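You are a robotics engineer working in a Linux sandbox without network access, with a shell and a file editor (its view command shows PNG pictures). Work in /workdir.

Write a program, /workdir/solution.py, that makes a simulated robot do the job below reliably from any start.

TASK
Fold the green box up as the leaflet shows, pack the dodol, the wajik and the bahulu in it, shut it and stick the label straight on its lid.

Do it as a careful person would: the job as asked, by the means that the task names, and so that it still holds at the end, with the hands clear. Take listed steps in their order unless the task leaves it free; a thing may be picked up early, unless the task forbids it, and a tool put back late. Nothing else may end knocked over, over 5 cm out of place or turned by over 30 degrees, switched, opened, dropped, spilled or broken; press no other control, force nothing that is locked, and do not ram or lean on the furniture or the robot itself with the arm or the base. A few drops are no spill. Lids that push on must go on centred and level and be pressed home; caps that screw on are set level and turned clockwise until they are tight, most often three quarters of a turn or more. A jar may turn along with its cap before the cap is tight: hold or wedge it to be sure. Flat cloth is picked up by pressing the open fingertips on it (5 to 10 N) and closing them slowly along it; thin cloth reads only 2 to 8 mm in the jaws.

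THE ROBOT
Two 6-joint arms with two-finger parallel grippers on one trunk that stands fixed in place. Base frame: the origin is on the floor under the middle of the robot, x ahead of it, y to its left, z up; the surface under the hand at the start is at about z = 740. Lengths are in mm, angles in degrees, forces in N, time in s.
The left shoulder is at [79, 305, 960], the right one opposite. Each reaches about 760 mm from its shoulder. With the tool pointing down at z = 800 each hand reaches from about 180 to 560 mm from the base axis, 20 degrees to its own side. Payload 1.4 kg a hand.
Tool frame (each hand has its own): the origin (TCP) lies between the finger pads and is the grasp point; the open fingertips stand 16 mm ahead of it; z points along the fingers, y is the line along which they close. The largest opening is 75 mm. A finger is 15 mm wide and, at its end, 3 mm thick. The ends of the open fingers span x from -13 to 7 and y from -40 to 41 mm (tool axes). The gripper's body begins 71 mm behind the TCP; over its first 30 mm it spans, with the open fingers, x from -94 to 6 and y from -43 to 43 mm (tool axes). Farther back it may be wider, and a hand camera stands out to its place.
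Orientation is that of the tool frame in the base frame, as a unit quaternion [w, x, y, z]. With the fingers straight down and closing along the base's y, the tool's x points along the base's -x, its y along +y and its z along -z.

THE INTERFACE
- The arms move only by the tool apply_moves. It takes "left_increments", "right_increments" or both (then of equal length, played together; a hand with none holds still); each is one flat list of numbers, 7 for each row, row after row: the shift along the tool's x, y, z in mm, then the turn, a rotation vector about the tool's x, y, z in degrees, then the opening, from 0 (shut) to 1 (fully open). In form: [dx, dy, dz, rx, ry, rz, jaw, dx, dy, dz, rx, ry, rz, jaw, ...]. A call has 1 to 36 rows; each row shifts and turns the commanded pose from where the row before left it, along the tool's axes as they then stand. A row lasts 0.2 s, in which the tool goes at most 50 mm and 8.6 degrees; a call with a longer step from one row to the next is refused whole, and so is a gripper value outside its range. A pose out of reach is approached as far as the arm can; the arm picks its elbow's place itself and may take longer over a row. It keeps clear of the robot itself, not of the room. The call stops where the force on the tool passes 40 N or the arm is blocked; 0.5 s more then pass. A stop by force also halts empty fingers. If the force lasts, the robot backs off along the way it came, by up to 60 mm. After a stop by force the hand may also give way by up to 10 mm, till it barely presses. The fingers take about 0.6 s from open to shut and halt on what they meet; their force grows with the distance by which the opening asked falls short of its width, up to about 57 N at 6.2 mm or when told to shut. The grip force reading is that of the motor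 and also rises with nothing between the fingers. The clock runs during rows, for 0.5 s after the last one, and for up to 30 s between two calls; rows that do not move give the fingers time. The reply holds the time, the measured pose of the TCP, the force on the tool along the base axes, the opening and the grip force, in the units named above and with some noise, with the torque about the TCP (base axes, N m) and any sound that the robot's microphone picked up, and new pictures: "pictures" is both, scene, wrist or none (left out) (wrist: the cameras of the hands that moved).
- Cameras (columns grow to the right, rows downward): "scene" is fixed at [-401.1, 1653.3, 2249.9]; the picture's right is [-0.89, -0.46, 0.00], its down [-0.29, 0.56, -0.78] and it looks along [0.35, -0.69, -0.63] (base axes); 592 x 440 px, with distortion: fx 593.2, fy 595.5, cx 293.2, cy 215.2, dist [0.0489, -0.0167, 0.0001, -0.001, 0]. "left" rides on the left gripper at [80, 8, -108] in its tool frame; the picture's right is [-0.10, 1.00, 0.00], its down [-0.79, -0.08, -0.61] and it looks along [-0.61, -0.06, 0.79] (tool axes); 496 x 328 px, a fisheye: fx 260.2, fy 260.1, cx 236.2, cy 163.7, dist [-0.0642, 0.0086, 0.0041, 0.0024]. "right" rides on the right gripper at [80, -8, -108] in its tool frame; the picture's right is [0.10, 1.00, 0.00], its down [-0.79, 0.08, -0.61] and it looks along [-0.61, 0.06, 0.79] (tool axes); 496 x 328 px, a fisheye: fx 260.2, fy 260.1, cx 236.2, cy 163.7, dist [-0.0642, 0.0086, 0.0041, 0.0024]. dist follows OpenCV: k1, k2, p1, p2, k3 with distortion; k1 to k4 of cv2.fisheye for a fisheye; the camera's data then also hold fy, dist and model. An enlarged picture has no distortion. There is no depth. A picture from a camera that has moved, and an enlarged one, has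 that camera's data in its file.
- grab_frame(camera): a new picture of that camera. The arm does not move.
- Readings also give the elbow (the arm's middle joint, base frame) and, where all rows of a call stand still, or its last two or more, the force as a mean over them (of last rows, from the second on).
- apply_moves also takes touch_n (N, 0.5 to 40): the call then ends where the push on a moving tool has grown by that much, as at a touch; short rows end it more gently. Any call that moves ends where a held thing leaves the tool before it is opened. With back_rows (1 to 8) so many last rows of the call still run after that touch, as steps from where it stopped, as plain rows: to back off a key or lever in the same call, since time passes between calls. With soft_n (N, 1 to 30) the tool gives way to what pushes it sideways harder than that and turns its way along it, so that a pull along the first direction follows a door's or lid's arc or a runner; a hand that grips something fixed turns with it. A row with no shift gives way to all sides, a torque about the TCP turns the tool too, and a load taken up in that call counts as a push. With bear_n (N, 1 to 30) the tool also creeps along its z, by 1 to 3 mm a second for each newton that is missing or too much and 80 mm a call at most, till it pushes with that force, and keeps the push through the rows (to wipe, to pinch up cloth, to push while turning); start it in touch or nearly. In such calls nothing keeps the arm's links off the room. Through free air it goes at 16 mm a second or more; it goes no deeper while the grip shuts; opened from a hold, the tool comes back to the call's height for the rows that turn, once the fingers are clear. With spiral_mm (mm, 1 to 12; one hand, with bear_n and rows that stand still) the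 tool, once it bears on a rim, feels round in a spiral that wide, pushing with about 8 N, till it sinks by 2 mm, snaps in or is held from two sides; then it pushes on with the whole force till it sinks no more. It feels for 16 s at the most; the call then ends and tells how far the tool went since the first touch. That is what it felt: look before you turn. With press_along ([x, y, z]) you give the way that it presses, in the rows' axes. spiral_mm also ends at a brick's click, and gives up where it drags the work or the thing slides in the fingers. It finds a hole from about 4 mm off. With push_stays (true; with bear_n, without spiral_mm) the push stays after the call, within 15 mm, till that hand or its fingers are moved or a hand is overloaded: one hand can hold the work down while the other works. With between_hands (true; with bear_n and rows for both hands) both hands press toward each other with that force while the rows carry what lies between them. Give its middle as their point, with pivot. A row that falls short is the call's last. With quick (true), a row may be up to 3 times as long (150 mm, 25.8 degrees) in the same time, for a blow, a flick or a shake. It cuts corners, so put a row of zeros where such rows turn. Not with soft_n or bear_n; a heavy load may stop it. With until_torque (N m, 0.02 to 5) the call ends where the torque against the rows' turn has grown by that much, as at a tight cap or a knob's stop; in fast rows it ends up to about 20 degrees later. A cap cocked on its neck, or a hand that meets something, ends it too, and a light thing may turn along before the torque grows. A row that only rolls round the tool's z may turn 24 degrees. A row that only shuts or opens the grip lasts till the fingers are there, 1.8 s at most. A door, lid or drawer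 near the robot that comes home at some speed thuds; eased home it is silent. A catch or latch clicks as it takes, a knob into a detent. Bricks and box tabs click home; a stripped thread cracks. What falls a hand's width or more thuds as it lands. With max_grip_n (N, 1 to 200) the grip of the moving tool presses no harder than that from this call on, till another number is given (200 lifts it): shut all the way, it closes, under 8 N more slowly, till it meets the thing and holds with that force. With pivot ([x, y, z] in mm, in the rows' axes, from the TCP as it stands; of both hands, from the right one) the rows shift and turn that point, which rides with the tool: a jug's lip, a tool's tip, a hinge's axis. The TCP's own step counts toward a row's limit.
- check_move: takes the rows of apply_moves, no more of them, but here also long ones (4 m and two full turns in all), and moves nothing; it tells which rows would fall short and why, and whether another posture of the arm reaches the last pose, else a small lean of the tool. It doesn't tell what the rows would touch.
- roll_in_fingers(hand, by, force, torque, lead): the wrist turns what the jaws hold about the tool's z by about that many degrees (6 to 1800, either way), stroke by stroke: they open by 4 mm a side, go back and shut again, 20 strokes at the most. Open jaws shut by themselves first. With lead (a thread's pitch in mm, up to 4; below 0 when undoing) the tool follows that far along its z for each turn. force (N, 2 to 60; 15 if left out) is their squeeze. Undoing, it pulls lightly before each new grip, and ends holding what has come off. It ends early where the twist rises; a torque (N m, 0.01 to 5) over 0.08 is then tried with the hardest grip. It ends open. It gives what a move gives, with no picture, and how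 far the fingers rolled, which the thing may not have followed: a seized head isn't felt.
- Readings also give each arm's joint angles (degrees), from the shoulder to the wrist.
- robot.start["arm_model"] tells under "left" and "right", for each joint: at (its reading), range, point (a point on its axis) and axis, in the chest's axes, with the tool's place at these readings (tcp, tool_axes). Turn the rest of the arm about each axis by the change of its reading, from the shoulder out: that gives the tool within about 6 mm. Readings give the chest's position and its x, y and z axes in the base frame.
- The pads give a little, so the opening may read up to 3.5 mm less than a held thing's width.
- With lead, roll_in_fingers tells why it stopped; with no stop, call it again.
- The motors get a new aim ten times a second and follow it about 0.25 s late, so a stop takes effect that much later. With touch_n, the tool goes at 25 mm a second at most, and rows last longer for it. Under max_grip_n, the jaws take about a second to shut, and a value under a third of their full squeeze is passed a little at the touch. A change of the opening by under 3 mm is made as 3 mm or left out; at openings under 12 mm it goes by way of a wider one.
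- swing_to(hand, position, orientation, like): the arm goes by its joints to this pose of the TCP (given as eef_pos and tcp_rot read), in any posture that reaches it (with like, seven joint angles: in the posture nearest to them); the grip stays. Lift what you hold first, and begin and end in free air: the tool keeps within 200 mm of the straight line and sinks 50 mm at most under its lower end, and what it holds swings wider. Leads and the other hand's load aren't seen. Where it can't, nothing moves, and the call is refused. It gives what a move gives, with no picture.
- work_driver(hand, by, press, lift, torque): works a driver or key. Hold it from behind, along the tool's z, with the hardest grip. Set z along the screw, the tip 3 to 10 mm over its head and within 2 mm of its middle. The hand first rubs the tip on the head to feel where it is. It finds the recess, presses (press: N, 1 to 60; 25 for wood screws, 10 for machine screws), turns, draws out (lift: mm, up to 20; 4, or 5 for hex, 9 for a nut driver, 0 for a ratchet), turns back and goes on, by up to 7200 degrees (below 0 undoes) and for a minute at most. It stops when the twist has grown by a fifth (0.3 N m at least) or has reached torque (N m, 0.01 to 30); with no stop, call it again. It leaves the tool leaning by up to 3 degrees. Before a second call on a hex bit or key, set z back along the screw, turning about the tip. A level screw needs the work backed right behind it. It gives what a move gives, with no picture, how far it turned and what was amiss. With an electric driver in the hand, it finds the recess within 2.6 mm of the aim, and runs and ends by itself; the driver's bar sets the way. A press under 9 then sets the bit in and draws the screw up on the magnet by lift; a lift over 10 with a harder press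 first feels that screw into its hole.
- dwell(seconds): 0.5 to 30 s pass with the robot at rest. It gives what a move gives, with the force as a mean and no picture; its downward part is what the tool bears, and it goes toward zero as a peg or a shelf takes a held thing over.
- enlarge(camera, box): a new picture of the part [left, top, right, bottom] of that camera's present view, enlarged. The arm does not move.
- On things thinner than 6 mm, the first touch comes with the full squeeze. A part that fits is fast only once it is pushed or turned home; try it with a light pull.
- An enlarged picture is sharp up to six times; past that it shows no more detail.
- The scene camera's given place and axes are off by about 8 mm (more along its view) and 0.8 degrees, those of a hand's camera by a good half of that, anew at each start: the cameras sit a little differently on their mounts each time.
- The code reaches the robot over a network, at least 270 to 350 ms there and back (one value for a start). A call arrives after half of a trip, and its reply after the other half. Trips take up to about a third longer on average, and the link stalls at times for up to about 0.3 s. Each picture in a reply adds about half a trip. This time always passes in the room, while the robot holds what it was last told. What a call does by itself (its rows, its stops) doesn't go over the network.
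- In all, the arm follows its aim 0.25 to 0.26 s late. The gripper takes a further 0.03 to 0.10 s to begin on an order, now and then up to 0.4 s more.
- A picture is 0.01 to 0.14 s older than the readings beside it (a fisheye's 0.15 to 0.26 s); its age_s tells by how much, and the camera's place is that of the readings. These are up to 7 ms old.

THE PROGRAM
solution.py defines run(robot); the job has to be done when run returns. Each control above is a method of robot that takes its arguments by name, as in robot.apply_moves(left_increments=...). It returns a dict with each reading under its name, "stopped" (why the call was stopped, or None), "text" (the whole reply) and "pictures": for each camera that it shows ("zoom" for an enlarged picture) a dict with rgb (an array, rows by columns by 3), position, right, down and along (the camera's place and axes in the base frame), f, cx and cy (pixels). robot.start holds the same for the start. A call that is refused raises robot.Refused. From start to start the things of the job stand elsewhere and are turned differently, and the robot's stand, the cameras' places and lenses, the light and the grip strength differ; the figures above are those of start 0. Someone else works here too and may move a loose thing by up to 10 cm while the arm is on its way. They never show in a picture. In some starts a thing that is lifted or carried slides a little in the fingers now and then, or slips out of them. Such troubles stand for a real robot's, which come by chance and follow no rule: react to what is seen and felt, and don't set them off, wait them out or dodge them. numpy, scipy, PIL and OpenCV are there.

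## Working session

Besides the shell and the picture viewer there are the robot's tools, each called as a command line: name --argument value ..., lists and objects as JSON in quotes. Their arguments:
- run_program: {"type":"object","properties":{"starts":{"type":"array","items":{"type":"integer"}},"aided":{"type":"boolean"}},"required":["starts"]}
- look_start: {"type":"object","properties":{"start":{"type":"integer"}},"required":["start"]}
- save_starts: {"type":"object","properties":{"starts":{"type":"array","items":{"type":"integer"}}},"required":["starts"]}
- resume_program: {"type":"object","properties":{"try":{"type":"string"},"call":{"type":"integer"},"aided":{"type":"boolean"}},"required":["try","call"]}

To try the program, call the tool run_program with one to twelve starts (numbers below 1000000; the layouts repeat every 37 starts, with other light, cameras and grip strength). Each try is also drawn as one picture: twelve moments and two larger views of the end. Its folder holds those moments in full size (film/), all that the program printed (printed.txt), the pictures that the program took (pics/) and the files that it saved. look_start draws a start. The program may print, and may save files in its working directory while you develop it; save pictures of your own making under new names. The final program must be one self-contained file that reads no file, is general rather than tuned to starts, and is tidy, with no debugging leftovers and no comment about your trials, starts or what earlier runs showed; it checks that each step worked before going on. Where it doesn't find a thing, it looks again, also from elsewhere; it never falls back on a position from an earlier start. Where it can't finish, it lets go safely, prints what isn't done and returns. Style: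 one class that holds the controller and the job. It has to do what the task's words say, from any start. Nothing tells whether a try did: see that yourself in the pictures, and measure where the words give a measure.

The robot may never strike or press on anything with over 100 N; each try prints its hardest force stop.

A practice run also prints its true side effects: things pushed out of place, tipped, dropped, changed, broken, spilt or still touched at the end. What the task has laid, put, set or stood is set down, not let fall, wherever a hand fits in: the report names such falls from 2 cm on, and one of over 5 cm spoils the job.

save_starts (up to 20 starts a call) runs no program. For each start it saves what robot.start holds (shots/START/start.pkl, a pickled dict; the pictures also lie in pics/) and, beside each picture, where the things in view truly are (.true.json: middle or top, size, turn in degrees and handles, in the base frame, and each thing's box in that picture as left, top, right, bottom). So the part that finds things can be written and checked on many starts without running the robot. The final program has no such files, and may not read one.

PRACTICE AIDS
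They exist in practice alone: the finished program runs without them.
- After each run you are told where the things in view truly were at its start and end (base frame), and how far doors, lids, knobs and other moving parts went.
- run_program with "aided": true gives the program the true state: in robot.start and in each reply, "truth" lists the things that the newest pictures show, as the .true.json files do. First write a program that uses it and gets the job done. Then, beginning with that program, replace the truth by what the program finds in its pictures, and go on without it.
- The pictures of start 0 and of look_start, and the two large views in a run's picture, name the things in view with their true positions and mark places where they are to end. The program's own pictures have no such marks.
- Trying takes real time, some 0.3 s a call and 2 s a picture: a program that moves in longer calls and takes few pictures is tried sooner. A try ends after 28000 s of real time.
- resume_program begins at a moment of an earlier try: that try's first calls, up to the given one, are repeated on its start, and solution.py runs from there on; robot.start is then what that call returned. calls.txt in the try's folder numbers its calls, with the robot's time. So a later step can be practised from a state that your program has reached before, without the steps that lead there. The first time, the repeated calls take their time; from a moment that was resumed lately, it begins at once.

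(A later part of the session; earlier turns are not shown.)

```bash
cd /workdir; cat src/40_fold.py
```

```text
    # ---------------------------------------------------------------- folding

    @staticmethod
    def set_by(rest, angle, seconds=0):
        """Where a crease rests after it has been held at an angle."""
        slack = YIELD * np.exp(-seconds / CREEP)
        return min(rest, SET_SHARE * (angle + slack)) if angle < -slack else max(rest, SET_SHARE * (angle - slack))

    def moment(self, name, angle, rest=None):
        """The moment (N mm) that holds a crease at an angle."""
        return CREASE * self.panels[name].length * (angle - self.set_by(self.angles[name] if rest is None else rest, angle))

    def flap_angle(self, name):
        return self.angles[name] + (self.angles[name.replace("inner", "top")] if "inner" in name else 0)

    @staticmethod
    def flap_at(name, angle):
        """The crease angles that turn a flap. An inner wall turns about two creases."""
        top = angle ** 3 / 180 ** 2 / 2
        return {name: angle - top, name.replace("inner", "top"): top} if "inner" in name else {name: angle}

    def ears(self, name):
        return [child for child, panel in self.panels.items() if panel.parent == name and "ear" in child]

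    def kin(self, name):
        """The panels that fingers may touch when they take a flap."""
        return [name, self.panels[name].parent, *(ear for ear in self.ears(name) if self.angles[ear] < 20)]

    def lever_step(self, name, top):
        """One finger presses on a flat flap's crease, the other takes its edge, and the hand tips it up."""
        panel, (length, spots) = self.panels[name], FLAPS[name]
        spot, flip, lean = choices(spots, (1, -1), (0, 8, -8))
        crease, x = panel.hinge + panel.axis * spot[:, None] + Z * HALF_CARD, panel.axis * flip[:, None]
        turns = aimed(-Z * cos(lean[:, None]) + x * sin(lean[:, None]), x)
        outward = np.sign(turns[:, :, 1] @ panel.way)
        rest = max(self.flap_angle(name), 0)
        depth = length * sin(rest)

        def on(angle, along, up=0, jaw=None, share=1.0, **more):
            heel = along * (np.exp(1j * np.radians(angle)) if along > 0 else 1)
            span = length * np.exp(1j * np.radians(angle)) - heel
            jaw = jaw or np.sqrt(abs(span) ** 2 - depth ** 2)
            tilt = np.degrees(np.angle(span) - np.arcsin(depth / abs(span))) - 3
            at = np.c_[-6.3 * np.sign(lean), -outward * jaw / 2, 0 * lean]
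            goal = placed(spin(panel.axis, tilt) @ turns, crease + panel.way * heel.real + Z * (heel.imag + up), at)
            return to(goal, jaw=jaw, at=at * (1, share, 1), angles={name: angle}, **more)

        start, share = length * cos(rest) + 6.5 - OPEN, self.random.uniform(0.5, 0.75)
        lift = [on(rest + top * t, min(start + 2.5, -3) * (1 - t)) for t in np.linspace(0, 1, 7)[1:]]
        step = self.step(
            "lever " + name, self.lever, abs(lean) / 1.5, self.kin(name),
            above=[on(rest, start, 50, OPEN)], near=[on(rest, start, 9, OPEN)],
            press=[on(rest, start, 0, OPEN, 0.2, force=-3 * Z, rows=2), to(rows=2),
                   on(rest, start, 0, OPEN, share, force=-LEVER_PRESS * Z, rows=2), on(rest, start + 2.5, share=share, rows=4)],
            lift=lift, leave=[on(rest + top, -6, 0, OPEN, force=0 * Z, rows=2), on(rest + top / 2, -8, 8, OPEN), on(rest + 8, start, 60, OPEN)])
        step.phases["lift"] = [dict(way, jaw=0) for way in [dict(step.phases["press"][-1], rows=2), *lift]]
        step.seconds = 8
        step.after, step.disturbs = {name: self.set_by(rest, rest + top, step.seconds)}, self.ears(name)
        return step

    def lever(self, job):
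        self.begin(job)
        self.play(job, "near")
        self.settle(job.hand)
        self.play(job, "press", max_grip_n=200)
        self.play(job, "lift", max_grip_n=self.random.uniform(9, 12.5))
        self.wait(job.step.seconds)
        self.play(job, "leave", max_grip_n=200)

    def pinch_ways(self, name, spots, leans, angle=90.0, depth=30.0, held=False):
        """Waypoints that close a hand on a raised flap and stand it at an angle; the grip on it; the costs."""
        panel, rest = self.panels[name], self.flap_angle(name)
        length = FLAPS[name][0]
        spot, flip, lean = choices(spots, (1, -1), leans)
        x = panel.axis * flip[:, None]
        turns = aimed(-panel.way * cos(lean[:, None]) + x * sin(lean[:, None]), x)
        outward = -np.sign(turns[:, 2, 1])
        frame = self.folded(self.flap_at(name, angle))[name]

        def at_edge(a, deep, jaw, clear=0, **more):
            edge = carry(self.folded(self.flap_at(name, a))[name], panel.hinge + panel.way * length + panel.axis * spot[:, None])
            at = np.c_[-6.3 * np.sign(lean), outward * (jaw / 2 - clear), 0 * lean]
            goal = placed(frame[:3, :3] @ turns, edge - frame[:3, :3] @ panel.way * deep, at)
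            low = 2 - goal[:, 2, 3] + abs(goal[:, 2, 1]) * jaw / 2 + abs(goal[:, 2, 0]) * 6.3
            return to(goal @ shift(np.outer(np.maximum(low, 0) / goal[:, 2, 2].clip(max=-0.3), Z)), jaw=jaw,
                      angles=self.flap_at(name, a), **more)

        if rest < angle - 22:
            depth = min(depth, length * sin(rest))
            stages = np.linspace(rest, angle, 2 + int((angle - rest) / 11))
            spans = depth / np.tan(np.radians(stages + 90 - angle))
            wide = min(spans[0] + 28, OPEN)
            ways = [at_edge(rest, deep, wide, 12) for deep in (-22, depth)]
            ways += [at_edge(a, depth, np.clip(span + 4, 14, wide - 8), -1.5, force=-PINCH_PRESS * Z, rows=2) for a, span in zip(stages, spans)]
        else:
            slant = depth * np.tan(np.radians(min(rest - angle, 55)))
            ways = [at_edge(rest, deep, 36 + abs(slant), 18 + max(slant, 0)) for deep in (-22, depth)]
        ways += [to(rows=2), at_edge(angle, depth, 0, rows=3), to(force=-PINCH_PRESS * Z * (not held), rows=2)]
        return ways, inv(frame) @ ways[-2]["goal"], abs(lean) / 5 + abs(angle - 90) / 8

    def pinch(self, job):
        h, thick = job.hand, 5 + 8 * ("outer" in job.step.title)
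        self.play(job, "pinch", max_grip_n=200)
        for _ in range(2):
            if self.width(h) > thick:
                self.await_jaws(h)
            if self.width(h) > thick:
                self.move({h: to(jaw=self.width(h) + 8, rows=3)})
                self.settle(h, times=1)
                self.move({h: to(jaw=0, rows=5)})
        if not 0.8 < self.width(h) < thick + 3:
            raise Snag("the flap is not in the fingers")
        planned = self.arms[job.hand].goal
        off = self.where(job.hand)[:3, 3] - planned[:3, 3]
        job.place, job.slip = shift(off * (1, 1, 0)) @ job.place, shift(planned[2, :3] * off[2])

    def letting_go(self, name, grip, angles):
        frame = self.folded(angles)[name]
        along = frame[:3, :3] @ self.panels[name].way
        return [to(frame @ grip, jaw=0, angles=angles, force=0 * Z), to(jaw=34, rows=2), to(shift(along * 55) @ frame @ grip)]

    def fold_step(self, name, peak, seconds, angle):
        """A hand pinches a raised flap and bends it over, against the table."""
        ways, grip, costs = self.pinch_ways(name, FLAPS[name][1], (0, 15, -15, 30, -30, 42, -42), angle)
        rest = self.set_by(self.flap_angle(name), peak - 15 * ("inner" in name), seconds)

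        def at(a):
            angles = self.flap_at(name, a)
            frame = self.folded(angles)[name]
            moment = self.moment(name, angles[name]) * (a > rest)
            hinge = carry(inv(grip), self.panels[name].hinge + self.panels[name].axis * (grip[:, :3, 3] @ self.panels[name].axis)[:, None, None])
            lever = (inv(frame @ grip)[:, :3, :3] @ self.panels[name].way) * -moment / PINCH_PRESS
            return to(frame @ grip, jaw=0, angles=angles, force=-PINCH_PRESS * Z, at=hinge[:, 0] + lever)

        loose = max(min(angle, rest + 35), rest)
        step = self.step(
            f"fold {name} from {angle} to {peak}", self.fold, costs, self.kin(name), above=ways[:1], pinch=ways[1:],
            over=[at(a) for a in np.linspace(angle, peak, 2 + int((peak - angle) / 14))[1:]],
            back=[at(a) for a in np.linspace(peak, loose, 2 + int((peak - loose) / 20))[1:]],
            leave=self.letting_go(name, grip, self.flap_at(name, loose)))
        step.seconds, step.after = seconds, self.flap_at(name, rest)
        step.disturbs = self.ears(name)
        return step

    def fold(self, job):
        self.begin(job)
        self.pinch(job)
        self.play(job, "over")
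        if job.step.seconds:
            self.settle(job.hand, times=1, within=4)
            self.wait(job.step.seconds)
        self.play(job, "back")
        self.play(job, "leave")

    def handles(self):
        """Grips on the standing flaps, by which the box can be slid."""
        steps, flat = [], self.angles["back"] < 70
        for name, cost in (("front", 0), *((h + " inner", 12 * flat) for h in HANDS), ("tuck", 24)):
            rest = self.flap_angle(name)
            if rest < 13 or self.folded()[self.panels[name].line[-2 - ("inner" in name)]][2, 2] < cos(12):
                continue
            for angle in (56, 64) if rest < 30 or cost else (90, 70) if rest < 70 else (90,):
                ways, grip, costs = self.pinch_ways(name, FLAPS[name][1], (0, 17, -17, 32, -32), angle)
                steps.append(self.step("slide by " + name, self.slide, costs + cost + 14 * (rest < 30), self.kin(name), above=ways[:1],
                                       pinch=ways[1:], leave=self.letting_go(name, grip, self.flap_at(name, angle))))
                steps[-1].after = self.flap_at(name, self.set_by(rest, angle, 6))
        return steps + [self.wall_handle(side) for side in HANDS if self.flap_angle(side + " inner") > 170]

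    def wall_handle(self, side, press=PINCH_PRESS):
        y, flip, lean = choices((0, -14, -28), (1, -1), (0, 17, -17, 32, -32))
        x = Y * flip[:, None]
        goals = pose(aimed(-Z * cos(lean[:, None]) + x * sin(lean[:, None]), x), np.c_[0 * y - 95 * SIDE[side], y, 0 * y + 42])
        return self.step(f"slide by {side} outer", self.slide, abs(lean) / 5 + abs(y) / 12, self.side_wall(side),
                         above=[to(shift(0, 0, 48) @ goals, jaw=36)],
                         pinch=[to(goals, force=-press * Z * (press > PINCH_PRESS)), to(rows=2), to(jaw=0, rows=3), to(force=-press * Z, rows=2)],
                         leave=[to(force=0 * Z), to(jaw=34, rows=2), to(shift(0, 0, 55) @ goals)])

    def steadied(self, step, side):
        """Has the other hand hold the box by the far side wall during a step, if that wall stands."""
        if self.flap_angle(OTHER[side] + " inner") > 165:
            step.holders, step.hold = self.wall_handle(OTHER[side], PINCH_HOLD), PINCH_HOLD
        return step

    def side_wall(self, side):
        return [name for name in self.panels if side in name and "wing" not in name]

    def against(self, name, angles, turns, points):
        """Poses in which shut fingers lie against the outer face of a panel, and how far they had to give way."""
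        panel, frame = self.panels[name], self.folded(angles)[name]
        goals = pose(turns, carry(frame, points))
        balls, radii = carry(inv(frame) @ goals, self.fingers[:, :3]), self.fingers[:, 3]
        inside = (balls[..., :2] @ panel.normals.T < panel.limits + radii[:, None]).all(-1)
        depth = np.where(inside, balls[..., 2] + radii, 0).max(-1)
        goals = shift(-frame[:3, 2] * depth[:, None]) @ goals
        goals[:, 2, 3] = np.maximum(goals[:, 2, 3], 8)
        return goals, depth

    def push_step(self, name, peak, seconds):
        """Shut fingers push a standing flap over, while the other hand holds the box."""
        panel, rest = self.panels[name], self.angles[name]
        if "ear" in name:
            radius, spots = 40, (82 * np.sign(panel.outline[0, 1]) * panel.axis[1],)
        else:
            radius, spots = FLAPS[name][0] - 16, FLAPS[name][1]
        turns, tilts = uprights((14, 28, 40, 50))
        k, spot, follow = choices(range(len(turns)), spots, (0, 0.4, 0.8) if "ear" in name else (0,))
        axis = self.folded()[name][:3, :3] @ panel.axis
        points = (panel.hinge + panel.way * radius + panel.axis * spot[:, None]) * (1, 1, 0)
        after = self.set_by(rest, peak, seconds)
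        depths = []

        def at(a, clear=0, up=0, share=None):
            angles = {name: a, "back": self.angles["back"] + 6 * cos(a) * (panel.parent == "back" and share is None and not clear)}
            goals, depth = self.against(name, angles, spin(axis, follow * (a - peak)) @ turns[k], points)
            normal = self.folded(angles)[name][:3, 2]
            depths.append(depth)
            force = self.moment(name, a) if share is None else self.moment(name, peak) * share
            return to(shift(-unit(normal * (1, 1, 0.01)) * clear) @ goals @ shift(0, 0, -up), jaw=0, angles=angles, force=normal * force / radius)

        start, angles = [at(rest, 18, 55), at(rest, 14)], np.linspace(rest, peak, 10)
        over = [at(a) for a in angles]
        step = self.step(
            "push " + name, self.push, tilts[k] / 5 + np.max(depths, 0) / 3, (name,), True, above=start[:1],
            over=start[1:] + over,
            leave=[at(after + (peak - after) * t, share=t) for t in (0.66, 0.33, 0)] + [at(after - 4, 8, share=0), at(after - 4, 8, 65, 0)])
        step.holds, step.after = dict(over=seconds), {name: after}
        step.disturbs = [panel.parent, name.split()[0] + " wing"] if "ear" in name else ()
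        return step

    def back_step(self, meet):
        """Shut fingers push the back wall over from behind. Until they meet it at an angle, the hand brushes the lid along."""
        panel, rest, peak = self.panels["back"], self.angles["back"], 146
        turns, tilts = uprights((14, 26, 38))
        k, spot = choices(range(len(turns)), (0, 32, -32, 60, -60, 80, -80))
        points = panel.hinge * Y + 48 * Y + X * spot[:, None]
        after, meet = self.set_by(rest, peak, WALL_TIME), max(meet, rest)

        def at(a, share):
            angles = {"back": a, "lid": self.angles["lid"] + max(a - 115, 0) / 6}
            force = self.folded(angles)["back"][:3, 2] * self.moment("back", peak) * share / 30
            return to(self.against("back", angles, turns[k], points)[0], jaw=0, angles=angles, force=force)

        first = at(meet, 0)["goal"]
        balls, radii = self.hand_balls("left", first, 0), self.radii[:len(self.hand)]
        behind = np.minimum(balls[..., 2] / np.tan(np.radians(rest)), 168 * cos(rest) + 58 * max(cos(rest + self.angles["tuck"]), 0))
        clear = shift(np.outer((FLOOR_Y + behind + (radii + 14) / sin(rest) - balls[..., 1]).max(1), Y)) @ first
        above = to(shift(0, 45 * cos(rest), 45) @ clear, jaw=0, force=0 * Z)
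        step = self.step(
            "push back", self.push, tilts[k] / 8 + abs(spot) / 30, ("back", "lid"), True, above=[above],
            over=[to(clear)] + [at(a, (a - 55) / (peak - 55)) for a in np.linspace(meet, peak, 5)],
            leave=[at(a, (a - after) / (peak - after)) for a in np.linspace(peak, meet, 3)[1:]]
            + [to(clear, force=0 * Z, angles={}), dict(above, angles={})])
        step.holds, step.after, step.disturbs = dict(over=WALL_TIME), {"back": after}, ["lid", *self.ears("back")]
        step.hold = 18.0
        return step

    def push(self, job):
        self.begin(job)
        self.hold(job)
        self.bend(job)

    def linked(self, name, grip, angles, rests, press=0.0):
        """A waypoint for a hand that holds a panel and bends the parallel creases that lead to it."""
        frames, axis = self.folded(angles), self.panels[name].axis
        rests.update({k: self.set_by(rest, angles[k]) for k, rest in rests.items()})
        hinges = np.array([carry(frames[k], self.panels[k].hinge) for k in rests])
        moments = np.array([self.moment(k, angles[k], rest) for k, rest in rests.items()])
        levers, goal = np.cross(axis, hinges[-1] - hinges), frames[name] @ grip
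        force = np.linalg.solve(levers.T @ levers + 150 * np.eye(3), levers.T @ (moments - moments[-1]) - 150 * press * Z)
        point = hinges[-1] + np.cross(force, axis) * moments[-1] / max(force @ force, 4) + axis * (goal[:, :3, 3] @ axis)[:, None]
        return to(goal, jaw=0, angles=angles, force=force, at=carry(inv(goal), point[:, None])[:, 0])

    def lift_step(self, slope, peak, last):
        """A hand takes the tuck and draws lid and back wall up by it, like one taut strut."""
        back, lid = self.angles["back"], self.angles["lid"]
        slope = max(slope, back + lid + self.angles["tuck"] - 10)
        ways, grip, costs = self.pinch_ways("tuck", (0, 28, -28, 52, -52), (0, 14, -14, 28, -28, 40, -40), slope - back - lid, 34, True)

        def at(a, pull):
            angles = {"back": a, "lid": lid + (a - back) / 11 * (pull > 1)}
            angles["tuck"] = np.interp(a, (back, back + 45, peak), (slope, slope + 14, last)) - a - angles["lid"]
            frame = self.folded(angles)["lid"][:3, :3]
            force = frame @ (0, pull * min(a / 60, 1), self.moment("back", a) / 200 * (pull > 1) + 0.2)
            return to(self.folded(angles)["tuck"] @ grip, jaw=0, angles=angles, force=force)

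        rest = self.set_by(back, peak)
        leave = [at(a, 1) for a in np.linspace(peak, rest + 8, 4)[1:]]
        step = self.step("lift the lid", self.bend_by_pinch, costs, ("tuck",), True, above=ways[:1], pinch=ways[1:],
                         over=[at(a, 2.5) for a in np.linspace(back, peak, 10)[1:]],
                         leave=leave + self.letting_go("tuck", grip, leave[-1]["angles"]))
        step.holds, step.after, step.disturbs = dict(over=0), {"back": rest - 12}, ["lid", "tuck", *self.ears("back")]
        return step

    def bend_by_pinch(self, job):
        self.begin(job)
        self.hold(job)
        self.pinch(job)
        self.bend(job)

    def raise_step(self, side, slope):
        """A hand pinches an inner wall and stands its outer wall up."""
        name, outer = side + " inner", side + " outer"
        ways, grip, costs = self.pinch_ways(name, (0, 22, -22), (0, 15, -15, 28, -28, 40, -40))
        fold = self.flap_angle(name)

        def at(a, top):
            return {outer: a, **self.flap_at(name, top - a)}

        rests = {k: self.angles[k] for k in (outer, name)}
        over = [self.linked(name, grip, at(92 * t, 90 + (slope - 90) * t), rests, PINCH_PRESS) for t in np.linspace(0, 1, 8)[1:]]
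        rest = self.set_by(0, 92, 4)
        step = self.step(
            "raise " + side, self.bend_by_pinch, costs + (120 - slope) / 3, (name,), True, above=ways[:1], pinch=ways[1:],
            over=over, leave=self.letting_go(name, grip, at(rest + 4, min(rest + fold, slope))))
        step.holds, step.after = dict(over=4), {outer: rest}
        return self.steadied(step, side)

    def roll_step(self, side, lag=None):
        """One finger rolls the inner wall in and the other backs the outer wall. The hand leans along
        the wall so far that its palm then bears on the wall's top and presses the tabs home."""
        name, outer = side + " inner", side + " outer"
        panel, fold, start = self.panels[name], self.flap_angle(name), self.angles[outer]
        lean, tilt = choices((44, 48, 52), (25, 15) if fold < 85 else (32, 26))
        turns = aimed(-Z * cos(lean[:, None]) + Y * sin(lean[:, None]), -Y)
        spot = Y * (RIDGE_SPOT - turns @ PALM * Y)

        def at(a, bent, radius, jaw, share, push=0, clear=0, up=0, finger=name, **more):
            angles = {outer: a, **self.flap_at(name, bent)}
            frame = self.folded(angles)[finger]
            point = carry(frame, self.panels[finger].hinge * X + panel.way * radius + spot)
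            tip = np.array([6.3, SIDE[side] * (jaw / 2 if finger == outer else -jaw / 2 - 2.7 * (a + bent < 170)), 0])
            goal = placed(spin(panel.axis, -tilt * share) @ turns, point + panel.way * clear + Z * up, tip)
            return to(goal, jaw=jaw, angles=angles, at=tip, force=frame[:3, 2] * push, **more)

        def palm(up, jaw, down=0, **more):
            goal = placed(turns, panel.way * 95 + RIDGE_SPOT * Y + Z * (WALL + 5 + up), PALM)
            return to(goal, jaw=jaw, angles={outer: 90, **self.flap_at(name, 180), "front": 90}, at=PALM,
                      force=0.3 * Y * max(down - 10, 0) - Z * down, **more)

        if fold < 85:
            above = at(start, fold, 31, 66, 1, clear=14, up=45)
            over = [at(start, fold, 31, 66, 1, clear=14), at((start + 84) / 2, fold + 6, 32, 66, 1, 0.6),
                    at(85, max(fold + 12, 58), 35, 66, 1, 1), at(89, max(fold + 16, 74), 39, 66, 1, 1.5), at(90, 92, 43, 62, 1, 1.5)]
        else:
            above = at(start, fold, 49, OPEN, 1, clear=22, up=45, finger=outer)
            over = [at(a, fold, 49, OPEN, 1, push, clear, finger=outer) for a, push, clear in ((start, 0, 22), (start, 1, 0), (72, 1, 0), (88, 1, 0))]
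        down = [at(90, bent, radius, jaw, share, push, rows=3)
                for bent, radius, jaw, share, push in ((106, 46, 54, 1, 1.5), (120, 50, 50, 0.5, 2), (135, 54, 45, 0.2, 3), (144, 57, 41, 0, 4))
                if bent > min(fold, 110)]
        step = self.step(
            "roll " + side, self.roll, (lean - 44) / 2 + (tilt.max() - tilt) / 3, self.side_wall(side), True,
            above=[above], over=over, down=down + [to(rows=2)],
            squeeze=[at(90, 154, 54, 31, 0, 3, rows=2), at(90, 165, 50, 20, 0, 3, rows=2), palm(5, 0, 2, rows=5)],
            press=[palm(2, LOOSE, 2, rows=4), palm(0, LOOSE, 8, rows=2), palm(0, LOOSE, RIDGE_PRESS, rows=4)],
            leave=[palm(0, LOOSE, rows=4), palm(4, 30, rows=2), palm(80, 30)])
        step.palm, step.lag, step.disturbs = palm, lag, ["front", "back", side + " front ear", side + " back ear"]
        step.home = {outer: 90, side + " top": 81, name: 99, **dict.fromkeys(step.disturbs, 88)}
        step.after, *step.mishaps = ({outer: a, side + " top": top, name: bent}
                                     for a, top, bent in ((51, 35, 72), (51, 10, 68), (85, 45, 87), (90, 81, 99)))
        return self.steadied(step, side)

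    def roll(self, job):
        h, palm = job.hand, job.step.palm
        self.begin(job)
        self.hold(job)
        for phase in ("over", "down", "squeeze"):
            self.play(job, phase, max_grip_n=200)
        self.clicks = 0
        for _ in range(6):
            if self.width(h) > 9.5:
                wider = max(self.width(h) + 7, 18)
                self.play(job, [palm(0, wider, 3, rows=3), palm(0, wider, 11, rows=3), palm(0, 0, 8, rows=6)])
        if 7 < self.width(h) < 14:
            self.press_tabs(job)
        if self.clicks:
            self.angles.update(job.step.home)
            job.step.after = job.step.mishaps = {}
        self.play(job, "leave")
        self.end(job)

    def press_tabs(self, job):
        """Presses the wall's top down till the tabs stand on the floor and its crease has set. The fingers then close just
        so far that the tabs are over their slots, since a squeeze would bind them, and the palm presses till they click."""
        h, palm = job.hand, job.step.palm

        def press(jaw, *waits):
            for seconds in waits:
                force, lag = (RIDGE_PRESS, LONGEST_LAG) if seconds else (SHOVE, SHOVE_LAG)
                if not self.clicks:
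                    with suppress(Snag):
                        self.play(job, [palm(0, jaw, force, lag=lag, rows=1 + 2 * (seconds > 0))], quick=not seconds)
                if seconds and not self.clicks:
                    self.wait(seconds)

        for attempt in range(9):
            jaw, light = SNUG + (0, -0.3, 0.3)[attempt % 3], (13, 9, 16)[attempt % 3]
            self.play(job, [palm(0, LOOSE, 6, rows=5)])
            press(LOOSE, *((10, 0, 6, 0, 6) if attempt % 4 == 0 else (3,)))
            self.clicks or self.play(job, [palm(0, LOOSE, light, rows=4), palm(0, jaw, light, rows=10)])
            if self.reply[h + "_gripper_force"] < 12 and self.width(h) < SNUG + 0.8:
                press(jaw, 6, 0, 5, 0, 3)
            if self.clicks:
                return

    def flap_steps(self, name, enough, peak=0, seconds=0):
        """The steps, each with its rank, that bring a flap nearer to standing."""
        angle = self.flap_angle(name)
        if angle > enough:
            return []
        if angle < 13:
            return [(rank, self.lever_step, name, top) for rank, top in ((2, 48), (4, 38), (12, 28))]
        if angle < 38:
            return [(rank, self.fold_step, name, top, seconds * (top == peak), start)
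                    for rank, start, top in ((0, 56, peak), (0.5, 56, 95), (2, 66, peak), (2.5, 66, 100), (9, 84, 95))]
        return [(0, self.fold_step, name, peak, seconds, start) for start in (90, 72)] + [(1, self.push_step, name, peak, seconds)]

    def side_steps(self, side):
        """The steps, each with its rank, that bring a side wall on once its ears are in."""
        if self.angles[side + " outer"] > 40:
            return [(0, self.roll_step, side, LONGEST_LAG + 8), (10, self.roll_step, side)] * int(self.flap_angle(side + " inner") < 170)
        return self.flap_steps(side + " inner", 35, 112) or [(0, self.raise_step, side, slope) for slope in (120, 100)]

    def folding_steps(self):
        """The steps that can come next, each with its rank. There are none once the tray stands."""
        a, steps = self.angles, []
        flat = [side for side in HANDS if a[side + " outer"] < 20]
        if a["back"] < 13:
            steps = [step for name in ("left inner", "right inner", "tuck") for step in self.flap_steps(name, 13)]
            steps += self.flap_steps("front", 78, 142, WALL_TIME)
        if len(flat) == 2:
            if not steps and a["back"] < 32:
                steps = [(0, self.lift_step, 56, 120, 116), (1, self.lift_step, 56, 113, 104), (3, self.lift_step, 64, 113, 104)]
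            if not steps and a["back"] < 74 and max(a[ear] for ear in self.ears("back")) < 25:
                steps = [(0, self.back_step, 104), (3, self.back_step, 117)]
            if not steps and max(a[ear] for ear in self.ears("front")) < 25:
                steps = self.flap_steps("front", 76, 142, WALL_TIME)
        ears = [[f"{side} {end} ear" for end in ("back", "front") if a[f"{side} {end} ear"] < 57] for side in flat]
        steps = steps or [(rank, self.push_step, names[0], peak, 10) for names in ears if names for rank, peak in ((0, 126), (1, 112))]
        begun = [side for side in HANDS if 35 < self.flap_angle(side + " inner") < 170 and side not in flat]
        steps = steps or [step for side in begun or HANDS for step in self.side_steps(side)]
        return [(rank, make(*args)) for rank, make, *args in steps]

    def advance(self, steps, move=False):
        """Does the best of some steps that can be done. Where there is no good one, or if told to, it moves the box."""
        ranked = sorted(((rank + 3 * self.failures.get(step.title, 0), step) for rank, step in steps), key=lambda s: s[0])

        def first(steps):
            return next(filter(None, (self.arrange(step, self.box) for step in steps if not move)), None)

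        safe = self.box_room(self.box[None])[0, -2:].min() > -20
        job = (safe and first(step for rank, step in ranked if rank < 10) or self.shift_for([step for rank, step in steps if rank < 10])
               or first(step for rank, step in ranked))
        if not job:
            raise Snag("no step can be done with the box where it is")
        before = dict(self.angles)
        try:
            job.step.run(job)
        except Snag as snag:
            self.recover(snag)
        self.inspect(job.hand, job.step.after, job.step.disturbs, job.step.mishaps)
        if hasattr(job, "way"):
            self.failures = {}
        elif all(abs(self.angles[name] - before[name]) < 3 for name in job.step.after):
            self.failures[job.step.title] = self.failures.get(job.step.title, 0) + 1

    def fold_tray(self):
        steps = self.folding_steps()
        if steps:
            self.advance(steps)
        return not steps
```

```bash
cd /workdir; ls sim; cat sim/par.py; cat sim/s1.py; cat sim/tr.py; cat ex/dev.py
```

```text
film.py
go.py
lg.sh
out
par.py
s1.py
s2.py
s3.py
sim.py
t1.py
t2.py
t_flip.py
tr.py
CARD_DENSITY, MU_CARD, MU_FINGER, MU_PAD, PAD, IMPRATIO, LIMITS, INNER_END = 230, .5, .55, 1.0, 30, 10, (-150, 170), 227.5
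MU_PAD = float(os.environ.get('MU', MU_PAD))
FEEDER_OFF = (0, 42.5, -75)
FEEDER = [(cube((-59, -59, 0), (59, 61, 74.9)), (50, 52, 58))]
LEAFLETS = {}
LEAFLET = [(carry(swing(np.zeros(3), Y, 25.), cube((0, -150, 0), (4, 150, 220))), (200, 200, 195))]
def crease(s, a, dt):
    p = s.peak = np.clip(s.peak, a - 15, a + 15); s.peak += (a - p) * dt / 10 * (abs(a - .6 * p) > .4 * abs(p) + 6)
    s.m.qpos_spring[s.ca] = np.radians(.6 * s.peak) if not RATCHET else np.radians(ratchet(s, a, dt)); s.m.jnt_stiffness[s.cj] = 0.75e-3 * s.clen * [5 if "top" in k else 1 for k in s.cn]
RATCHET = True
def ratchet(s, a, dt):
    r = s.rest
    r = np.where(a > 15, np.maximum(r, .6 * (a - 15)), np.where(a < -15, np.minimum(r, .6 * (a + 15)), r))
    r = r + np.where(a > 0, np.maximum(.6 * a - r, 0), np.minimum(.6 * a - r, 0)) * dt / 10 * (abs(a - r) > 4)
    r = np.minimum(r, a + 38); s.rest = r; return r
def extras(s):
    m, d = s.m, s.d
    for h in HANDS:
        e = m.equality(h + ' tab').id
        if not d.eq_active[e]:
            p = np.array([-SIDE[h] * 227.5, 0, 1.5]); w = carry(inv(s.B('floor')) @ s.B(h + ' inner'), p)
            if abs(w[0]) > 89 and w[2] < 6.5 and abs(w[0]) < 100:
                m.eq_data[e, :3] = p / 1e3; m.eq_data[e, 3:6] = w / 1e3; d.eq_active[e] = 1; s.sounds.append('click')
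    st = vars(s).setdefault('lab', ['feeder', s.label0])
    for h in HANDS:
        T = s.B(h); w = d.joint(h + 'f1').qpos[0] * 2e3
        if st[0] == 'feeder' and w < 1.5 and norm(T[:3, 3] - carry(st[1], (0, -25, 0))) < 12: st[0] = h
        elif st[0] == h:
            st[1] = T @ pose(np.c_[X, Z, -Y], (0, 0, 23))
            if w > 8: st[:] = 'lid', pose(aimed(Z, np.cross(T[:3, 2], Z)), T[:3, 3] * (1, 1, 0) + unit(T[:3, 2] * (1, 1, 0)) * 23 + Z * (743.3 if T[2, 3] < 775 else 806.5))
    a = m.jnt_qposadr[m.body('label').jntadr[0]]; d.qpos[a:a + 3] = st[1][:3, 3] / 1e3; d.qpos[a + 3:a + 7] = Rotation.from_matrix(st[1][:3, :3]).as_quat()[[3, 0, 1, 2]]; a = m.jnt_dofadr[m.body('label').jntadr[0]]; d.qvel[a:a + 6] = 0
"""s1.py state place stage tries"""
from tr import *
state, place, stage, n = eval(sys.argv[1]), eval(sys.argv[2]), sys.argv[3], int(sys.argv[4])
p, r = fresh(9, state, place, int(os.environ.get('SEED', 0)))
for i, k in enumerate(prog.SWEETS) if stage == 'shut_lid' else ():
    a = r.m.jnt_qposadr[r.m.body(k).jntadr[0]]; P = inv(p.offset) @ p.box @ planar((i - 1) * 54, 3, 0, 12.3); r.d.qpos[a:a + 3] = P[:3, 3] / 1e3; r.d.qpos[a + 3:a + 7] = Rotation.from_matrix(P[:3, :3]).as_quat()[[3, 0, 1, 2]]; p.note(k, p.box @ planar((i - 1) * 54, 3, 0, 0))
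for i in range(n):
    try:
        if getattr(p, stage)(): break
    except Exception: print(traceback.format_exc()[-300:])
    print(os.environ.get('TAG'), p.robot.n, {prog.short(k): (round(p.angles[k]), round(p.now(k))) for k in list(p.panels)[1:] if abs(p.now(k) - state.get(k.replace('left ', '').replace('right ', '').replace(' ', '_'), 0)) > 3})
keep(r)
"""Harness for single-step trials: from tr import *; p, r = fresh(start, angles, place)"""
import sys, os, time, pickle, traceback
os.environ['OPENBLAS_NUM_THREADS'] = '1'; sys.path.insert(0, '/workdir/sim'); import sim
from sim import *
d = '/workdir/sim/out/run_start9_' + os.environ.get('TAG', 't'); os.makedirs(d, exist_ok=True); os.chdir(d); open('prog.py', 'w').write(open('/workdir/solution.py').read()); sys.path.insert(0, d)
import prog
pre2 = dict(front=82); pre3 = dict(pre2, tuck=22); pre4 = dict(pre3, back=63, tuck=21); pre5 = dict(pre4, back=85); pre6 = dict(pre5, front_ear=70, back_ear=70)
pre6b = dict(pre6, inner=38, top=8); pre7 = dict(pre6, outer=90, top=90, inner=90, front=88, back=88, front_ear=90, back_ear=90); pre8 = dict(pre7, wing=86); pre9 = dict(pre8, tuck=88)
def fresh(n, angles, place, seed=0, clear=True):
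    state, r, calls = pickle.load(open(f'/workdir/sim/out/run_start{n}/ck0.pkl', 'rb')); p = prog.Dev(r)
    p.__dict__.update({a: b for a, b in state.items() if a not in ('robot', 'panels', 'edges', 'hand', 'fingers', 'radii', 'rim')}); p.robot.n = calls; p.random = np.random.default_rng(seed)
    r.film = True; r.log = prog.OUT; [vars(a).setdefault('adrift', False) for a in p.arms.values()]
    for name, v in angles.items():
        name = name.replace('_', ' ')
        for m in [name] if name in p.angles else ['left ' + name, 'right ' + name]: p.angles[m] = v; i = r.cn.index(m); r.d.qpos[r.ca[i]] = np.radians(v); r.rest[i] = v; p.unsure[m] = 3.
    for h in HANDS: p.park(h)
    def setb(body, P): a = r.m.jnt_qposadr[r.m.body(body).jntadr[0]]; r.d.qpos[a:a + 3] = P[:3, 3] / 1e3; r.d.qpos[a + 3:a + 7] = Rotation.from_matrix(P[:3, :3]).as_quat()[[3, 0, 1, 2]]
    r.setb = setb if False else None
    P = planar(*place, 740.05); setb('floor', inv(p.offset) @ P)
    if clear:
        for i, k in enumerate(prog.SWEETS): setb(k, planar(300 + 100 * i, 800, 0, 749.1)); p.note(k, None)
    r.d.qvel[:] = 0; mj.mj_forward(r.m, r.d); r.idle(1); p.box_places.append(np.array(place, float)); p.touched = True; p.adjust(); p.wait(.5); p.inspect('left', {})
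    return p, r
def do(p, step, move=False):
    job = p.arrange(step, p.box)
    if not job: return None
    b0 = prog.true_place(p); ok = 'ok'
    try: job.step.run(job)
    except prog.Snag as e: ok = str(e)[:30]; p.recover(e)
    p.wait(.5); return job, ok, prog.true_place(p) - b0
def keep(r): pickle.dump(r.frames, open('frames.pkl', 'wb'))
def resume(n, k, tag=''):
    state, r, calls = pickle.load(open(f'/workdir/sim/out/run_start{n}{tag}/ck{k}.pkl', 'rb')); p = prog.Dev(r)
    p.__dict__.update({a: b for a, b in state.items() if a not in ('robot', 'panels', 'edges', 'hand', 'fingers', 'radii', 'rim')}); p.robot.n = calls; r.film = True; r.log = prog.OUT
    return p, r
def show(views, name='/workdir/v/f.png', cols=3):
    ims = [np.uint8(v.rgb * (0.6 + 0.4 * v.free[..., None])) for v in views if v is not None]
    while len(ims) % cols: ims.append(ims[0] * 0)
    cv2.imwrite(name, np.vstack([np.hstack(ims[i:i + cols]) for i in range(0, len(ims), cols)])[..., ::-1])

import os, pickle, re, time, traceback
np.set_printoptions(precision=1, suppress=True, linewidth=220)
START = int(re.findall(r'start(\d+)', os.getcwd() + 'start0')[0])
OUT = open('out.txt', 'w', buffering=1)
def short(k): return ''.join(w[0] for w in k.split()) if ' ' in k else k
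def say(*a): __import__('builtins').print(*a, file=OUT)
class Spy:
    def __init__(s, robot):
        s.r, s.start, s.n, s.truth, s.Refused = robot, robot.start, 0, {}, robot.Refused
        s.note(robot.start)
    def note(s, r):
        s.fresh = {t['name']: t for t in r.get('truth', [])}; s.truth.update(s.fresh); vars(s).setdefault('lately', set()).update(s.fresh)
        for k, v in r.items():
            if ('sound' in k or 'heard' in k or 'micro' in k): say('   SOUND', k, v)
            if 'out of reach' in k: say('   STOPPED', k, v)
        for l in r.get('text', '').split('\n'):
            if re.search('click|thud|sound|hear|microph|crack', l): say('   TEXT', l[:200]); s.clicks = vars(s).get('clicks', 0) + ('click' in l)
        if r.get('stopped'): say('   STOPPED', r['stopped'])
        return r
    def __getattr__(s, k):
        f = getattr(s.r, k)
        def g(**kw): s.n += 1; return s.note(f(**kw))
        return g
class Dev(Packer):
    def __init__(s, robot):
        s.views = []; super().__init__(Spy(robot))
    def now(s, n): return s.robot.truth.get('green box ' + {'front': 'front wall', 'back': 'back wall', 'tuck': 'tuck flap'}.get(n, n.replace('inner', 'inner wall').replace('outer', 'outer wall').replace('top', 'wall top').replace('wing', 'lid wing')), {}).get('now', 0.0)
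    def cheat(s):
        for n in list(s.panels)[1:]: s.angles[n] = s.now(n)
    def state(s, tag, *hs):
        o = f"[{s.robot.n}] {tag} t={s.reply['t']}"
        B = s.box
        for h in hs:
            M = s.where(h); o += f" | {h[0]} tip{carry(inv(B), M[:3, 3])} err{(M[:3, 3] - s.arms[h].goal[:3, 3]) @ B[:3, :3]} F{s.reply[h + '_wrist_force'] @ B[:3, :3]} w{s.width(h)} g{s.reply.get(h + '_gripper_force', 0):.0f}"
        tr = s.robot.fresh.values()
        say(o, *[f"B{t['centre'][0]:.0f},{t['centre'][1]:.0f},{t['centre'][2]:.0f},{t['yaw']:.0f},{t['tilt']}" for t in tr if t['name'] == 'green box'],
            *[''.join(w[0] for w in t['name'].split()[2:]) + '=%.1f' % t['now'] for t in sorted(tr, key=lambda t: t['name']) if 'now' in t and abs(t['now']) > .5])
    def look(s, h, view=None, guesses=({},)):
        view = view or s.shoot(h); t = time.time(); n = len(s.box_places)
        a0, u0, b0 = dict(s.angles), dict(s.unsure), s.box_places[-1:]; f = super().look(h, view, guesses)
        s.views.append(dict(h=h, n=s.robot.n, reply={k: v for k, v in s.reply.items() if k not in ('pictures', 'text')}, camera=view.camera, q=view.q, truth=dict(s.robot.truth), angles=a0, unsure=u0, guesses=guesses, learnt={k: s.arms[k].learnt for k in HANDS}, box=b0, balls=view.balls, fit=f and dict(eye=f.eye, normal=f.normal, pull=f.pull), place=len(s.box_places) - 1))
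        say(f"  look {h} [{s.robot.n}]", 'NONE' if f is None else f"hits {f.hits} {f.share:.2f} misfit {s.looks[-1].misfit:.0f} place {s.box_places[-1]} {'NEW' * (len(s.box_places) > n)} " + ' '.join(f'{short(k)}={v:.0f}({s.now(k):.0f})~{f.doubt[k]:.1f}' for k, v in f.angles.items() if abs(v - s.now(k)) > 3 or k in guesses[0]), f'{time.time() - t:.1f}s')
        return f
    def dump(s):
        pickle.dump(dict(views=s.views, start={k: v for k, v in s.robot.start.items()}, learnt={h: s.arms[h].learnt for h in HANDS}), open('log.pkl', 'wb'))
def run(robot):
    p = Dev(robot)
    try: experiment(p)
    except Exception: say(traceback.format_exc())
    p.dump()
def _begin(s, job):
    g = job.step.goals[job.index, 0]
    say(f"=== {job.step.title} by {job.hand} t={s.reply['t']} cost {job.cost:.0f} along {g[:3, 2] * 10} box {s.box_places[-1]}", 'to %s' % np.r_[job.way[-1, :2, 3], heading(job.way[-1])] if hasattr(job, 'way') else ''); Packer.begin(s, job)
def _play(s, job, phase, scale=1.0, **o):
    Packer.play(s, job, phase, scale, **o); s.state(f'{phase} x{scale:.2f}', job.hand, *([job.holder.hand] if job.holder else []))
Dev.begin, Dev.play = _begin, _play
def _recover(s, e): say('SNAG', e); Packer.recover(s, e)
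Dev.recover = _recover
def print(*a): pass
```

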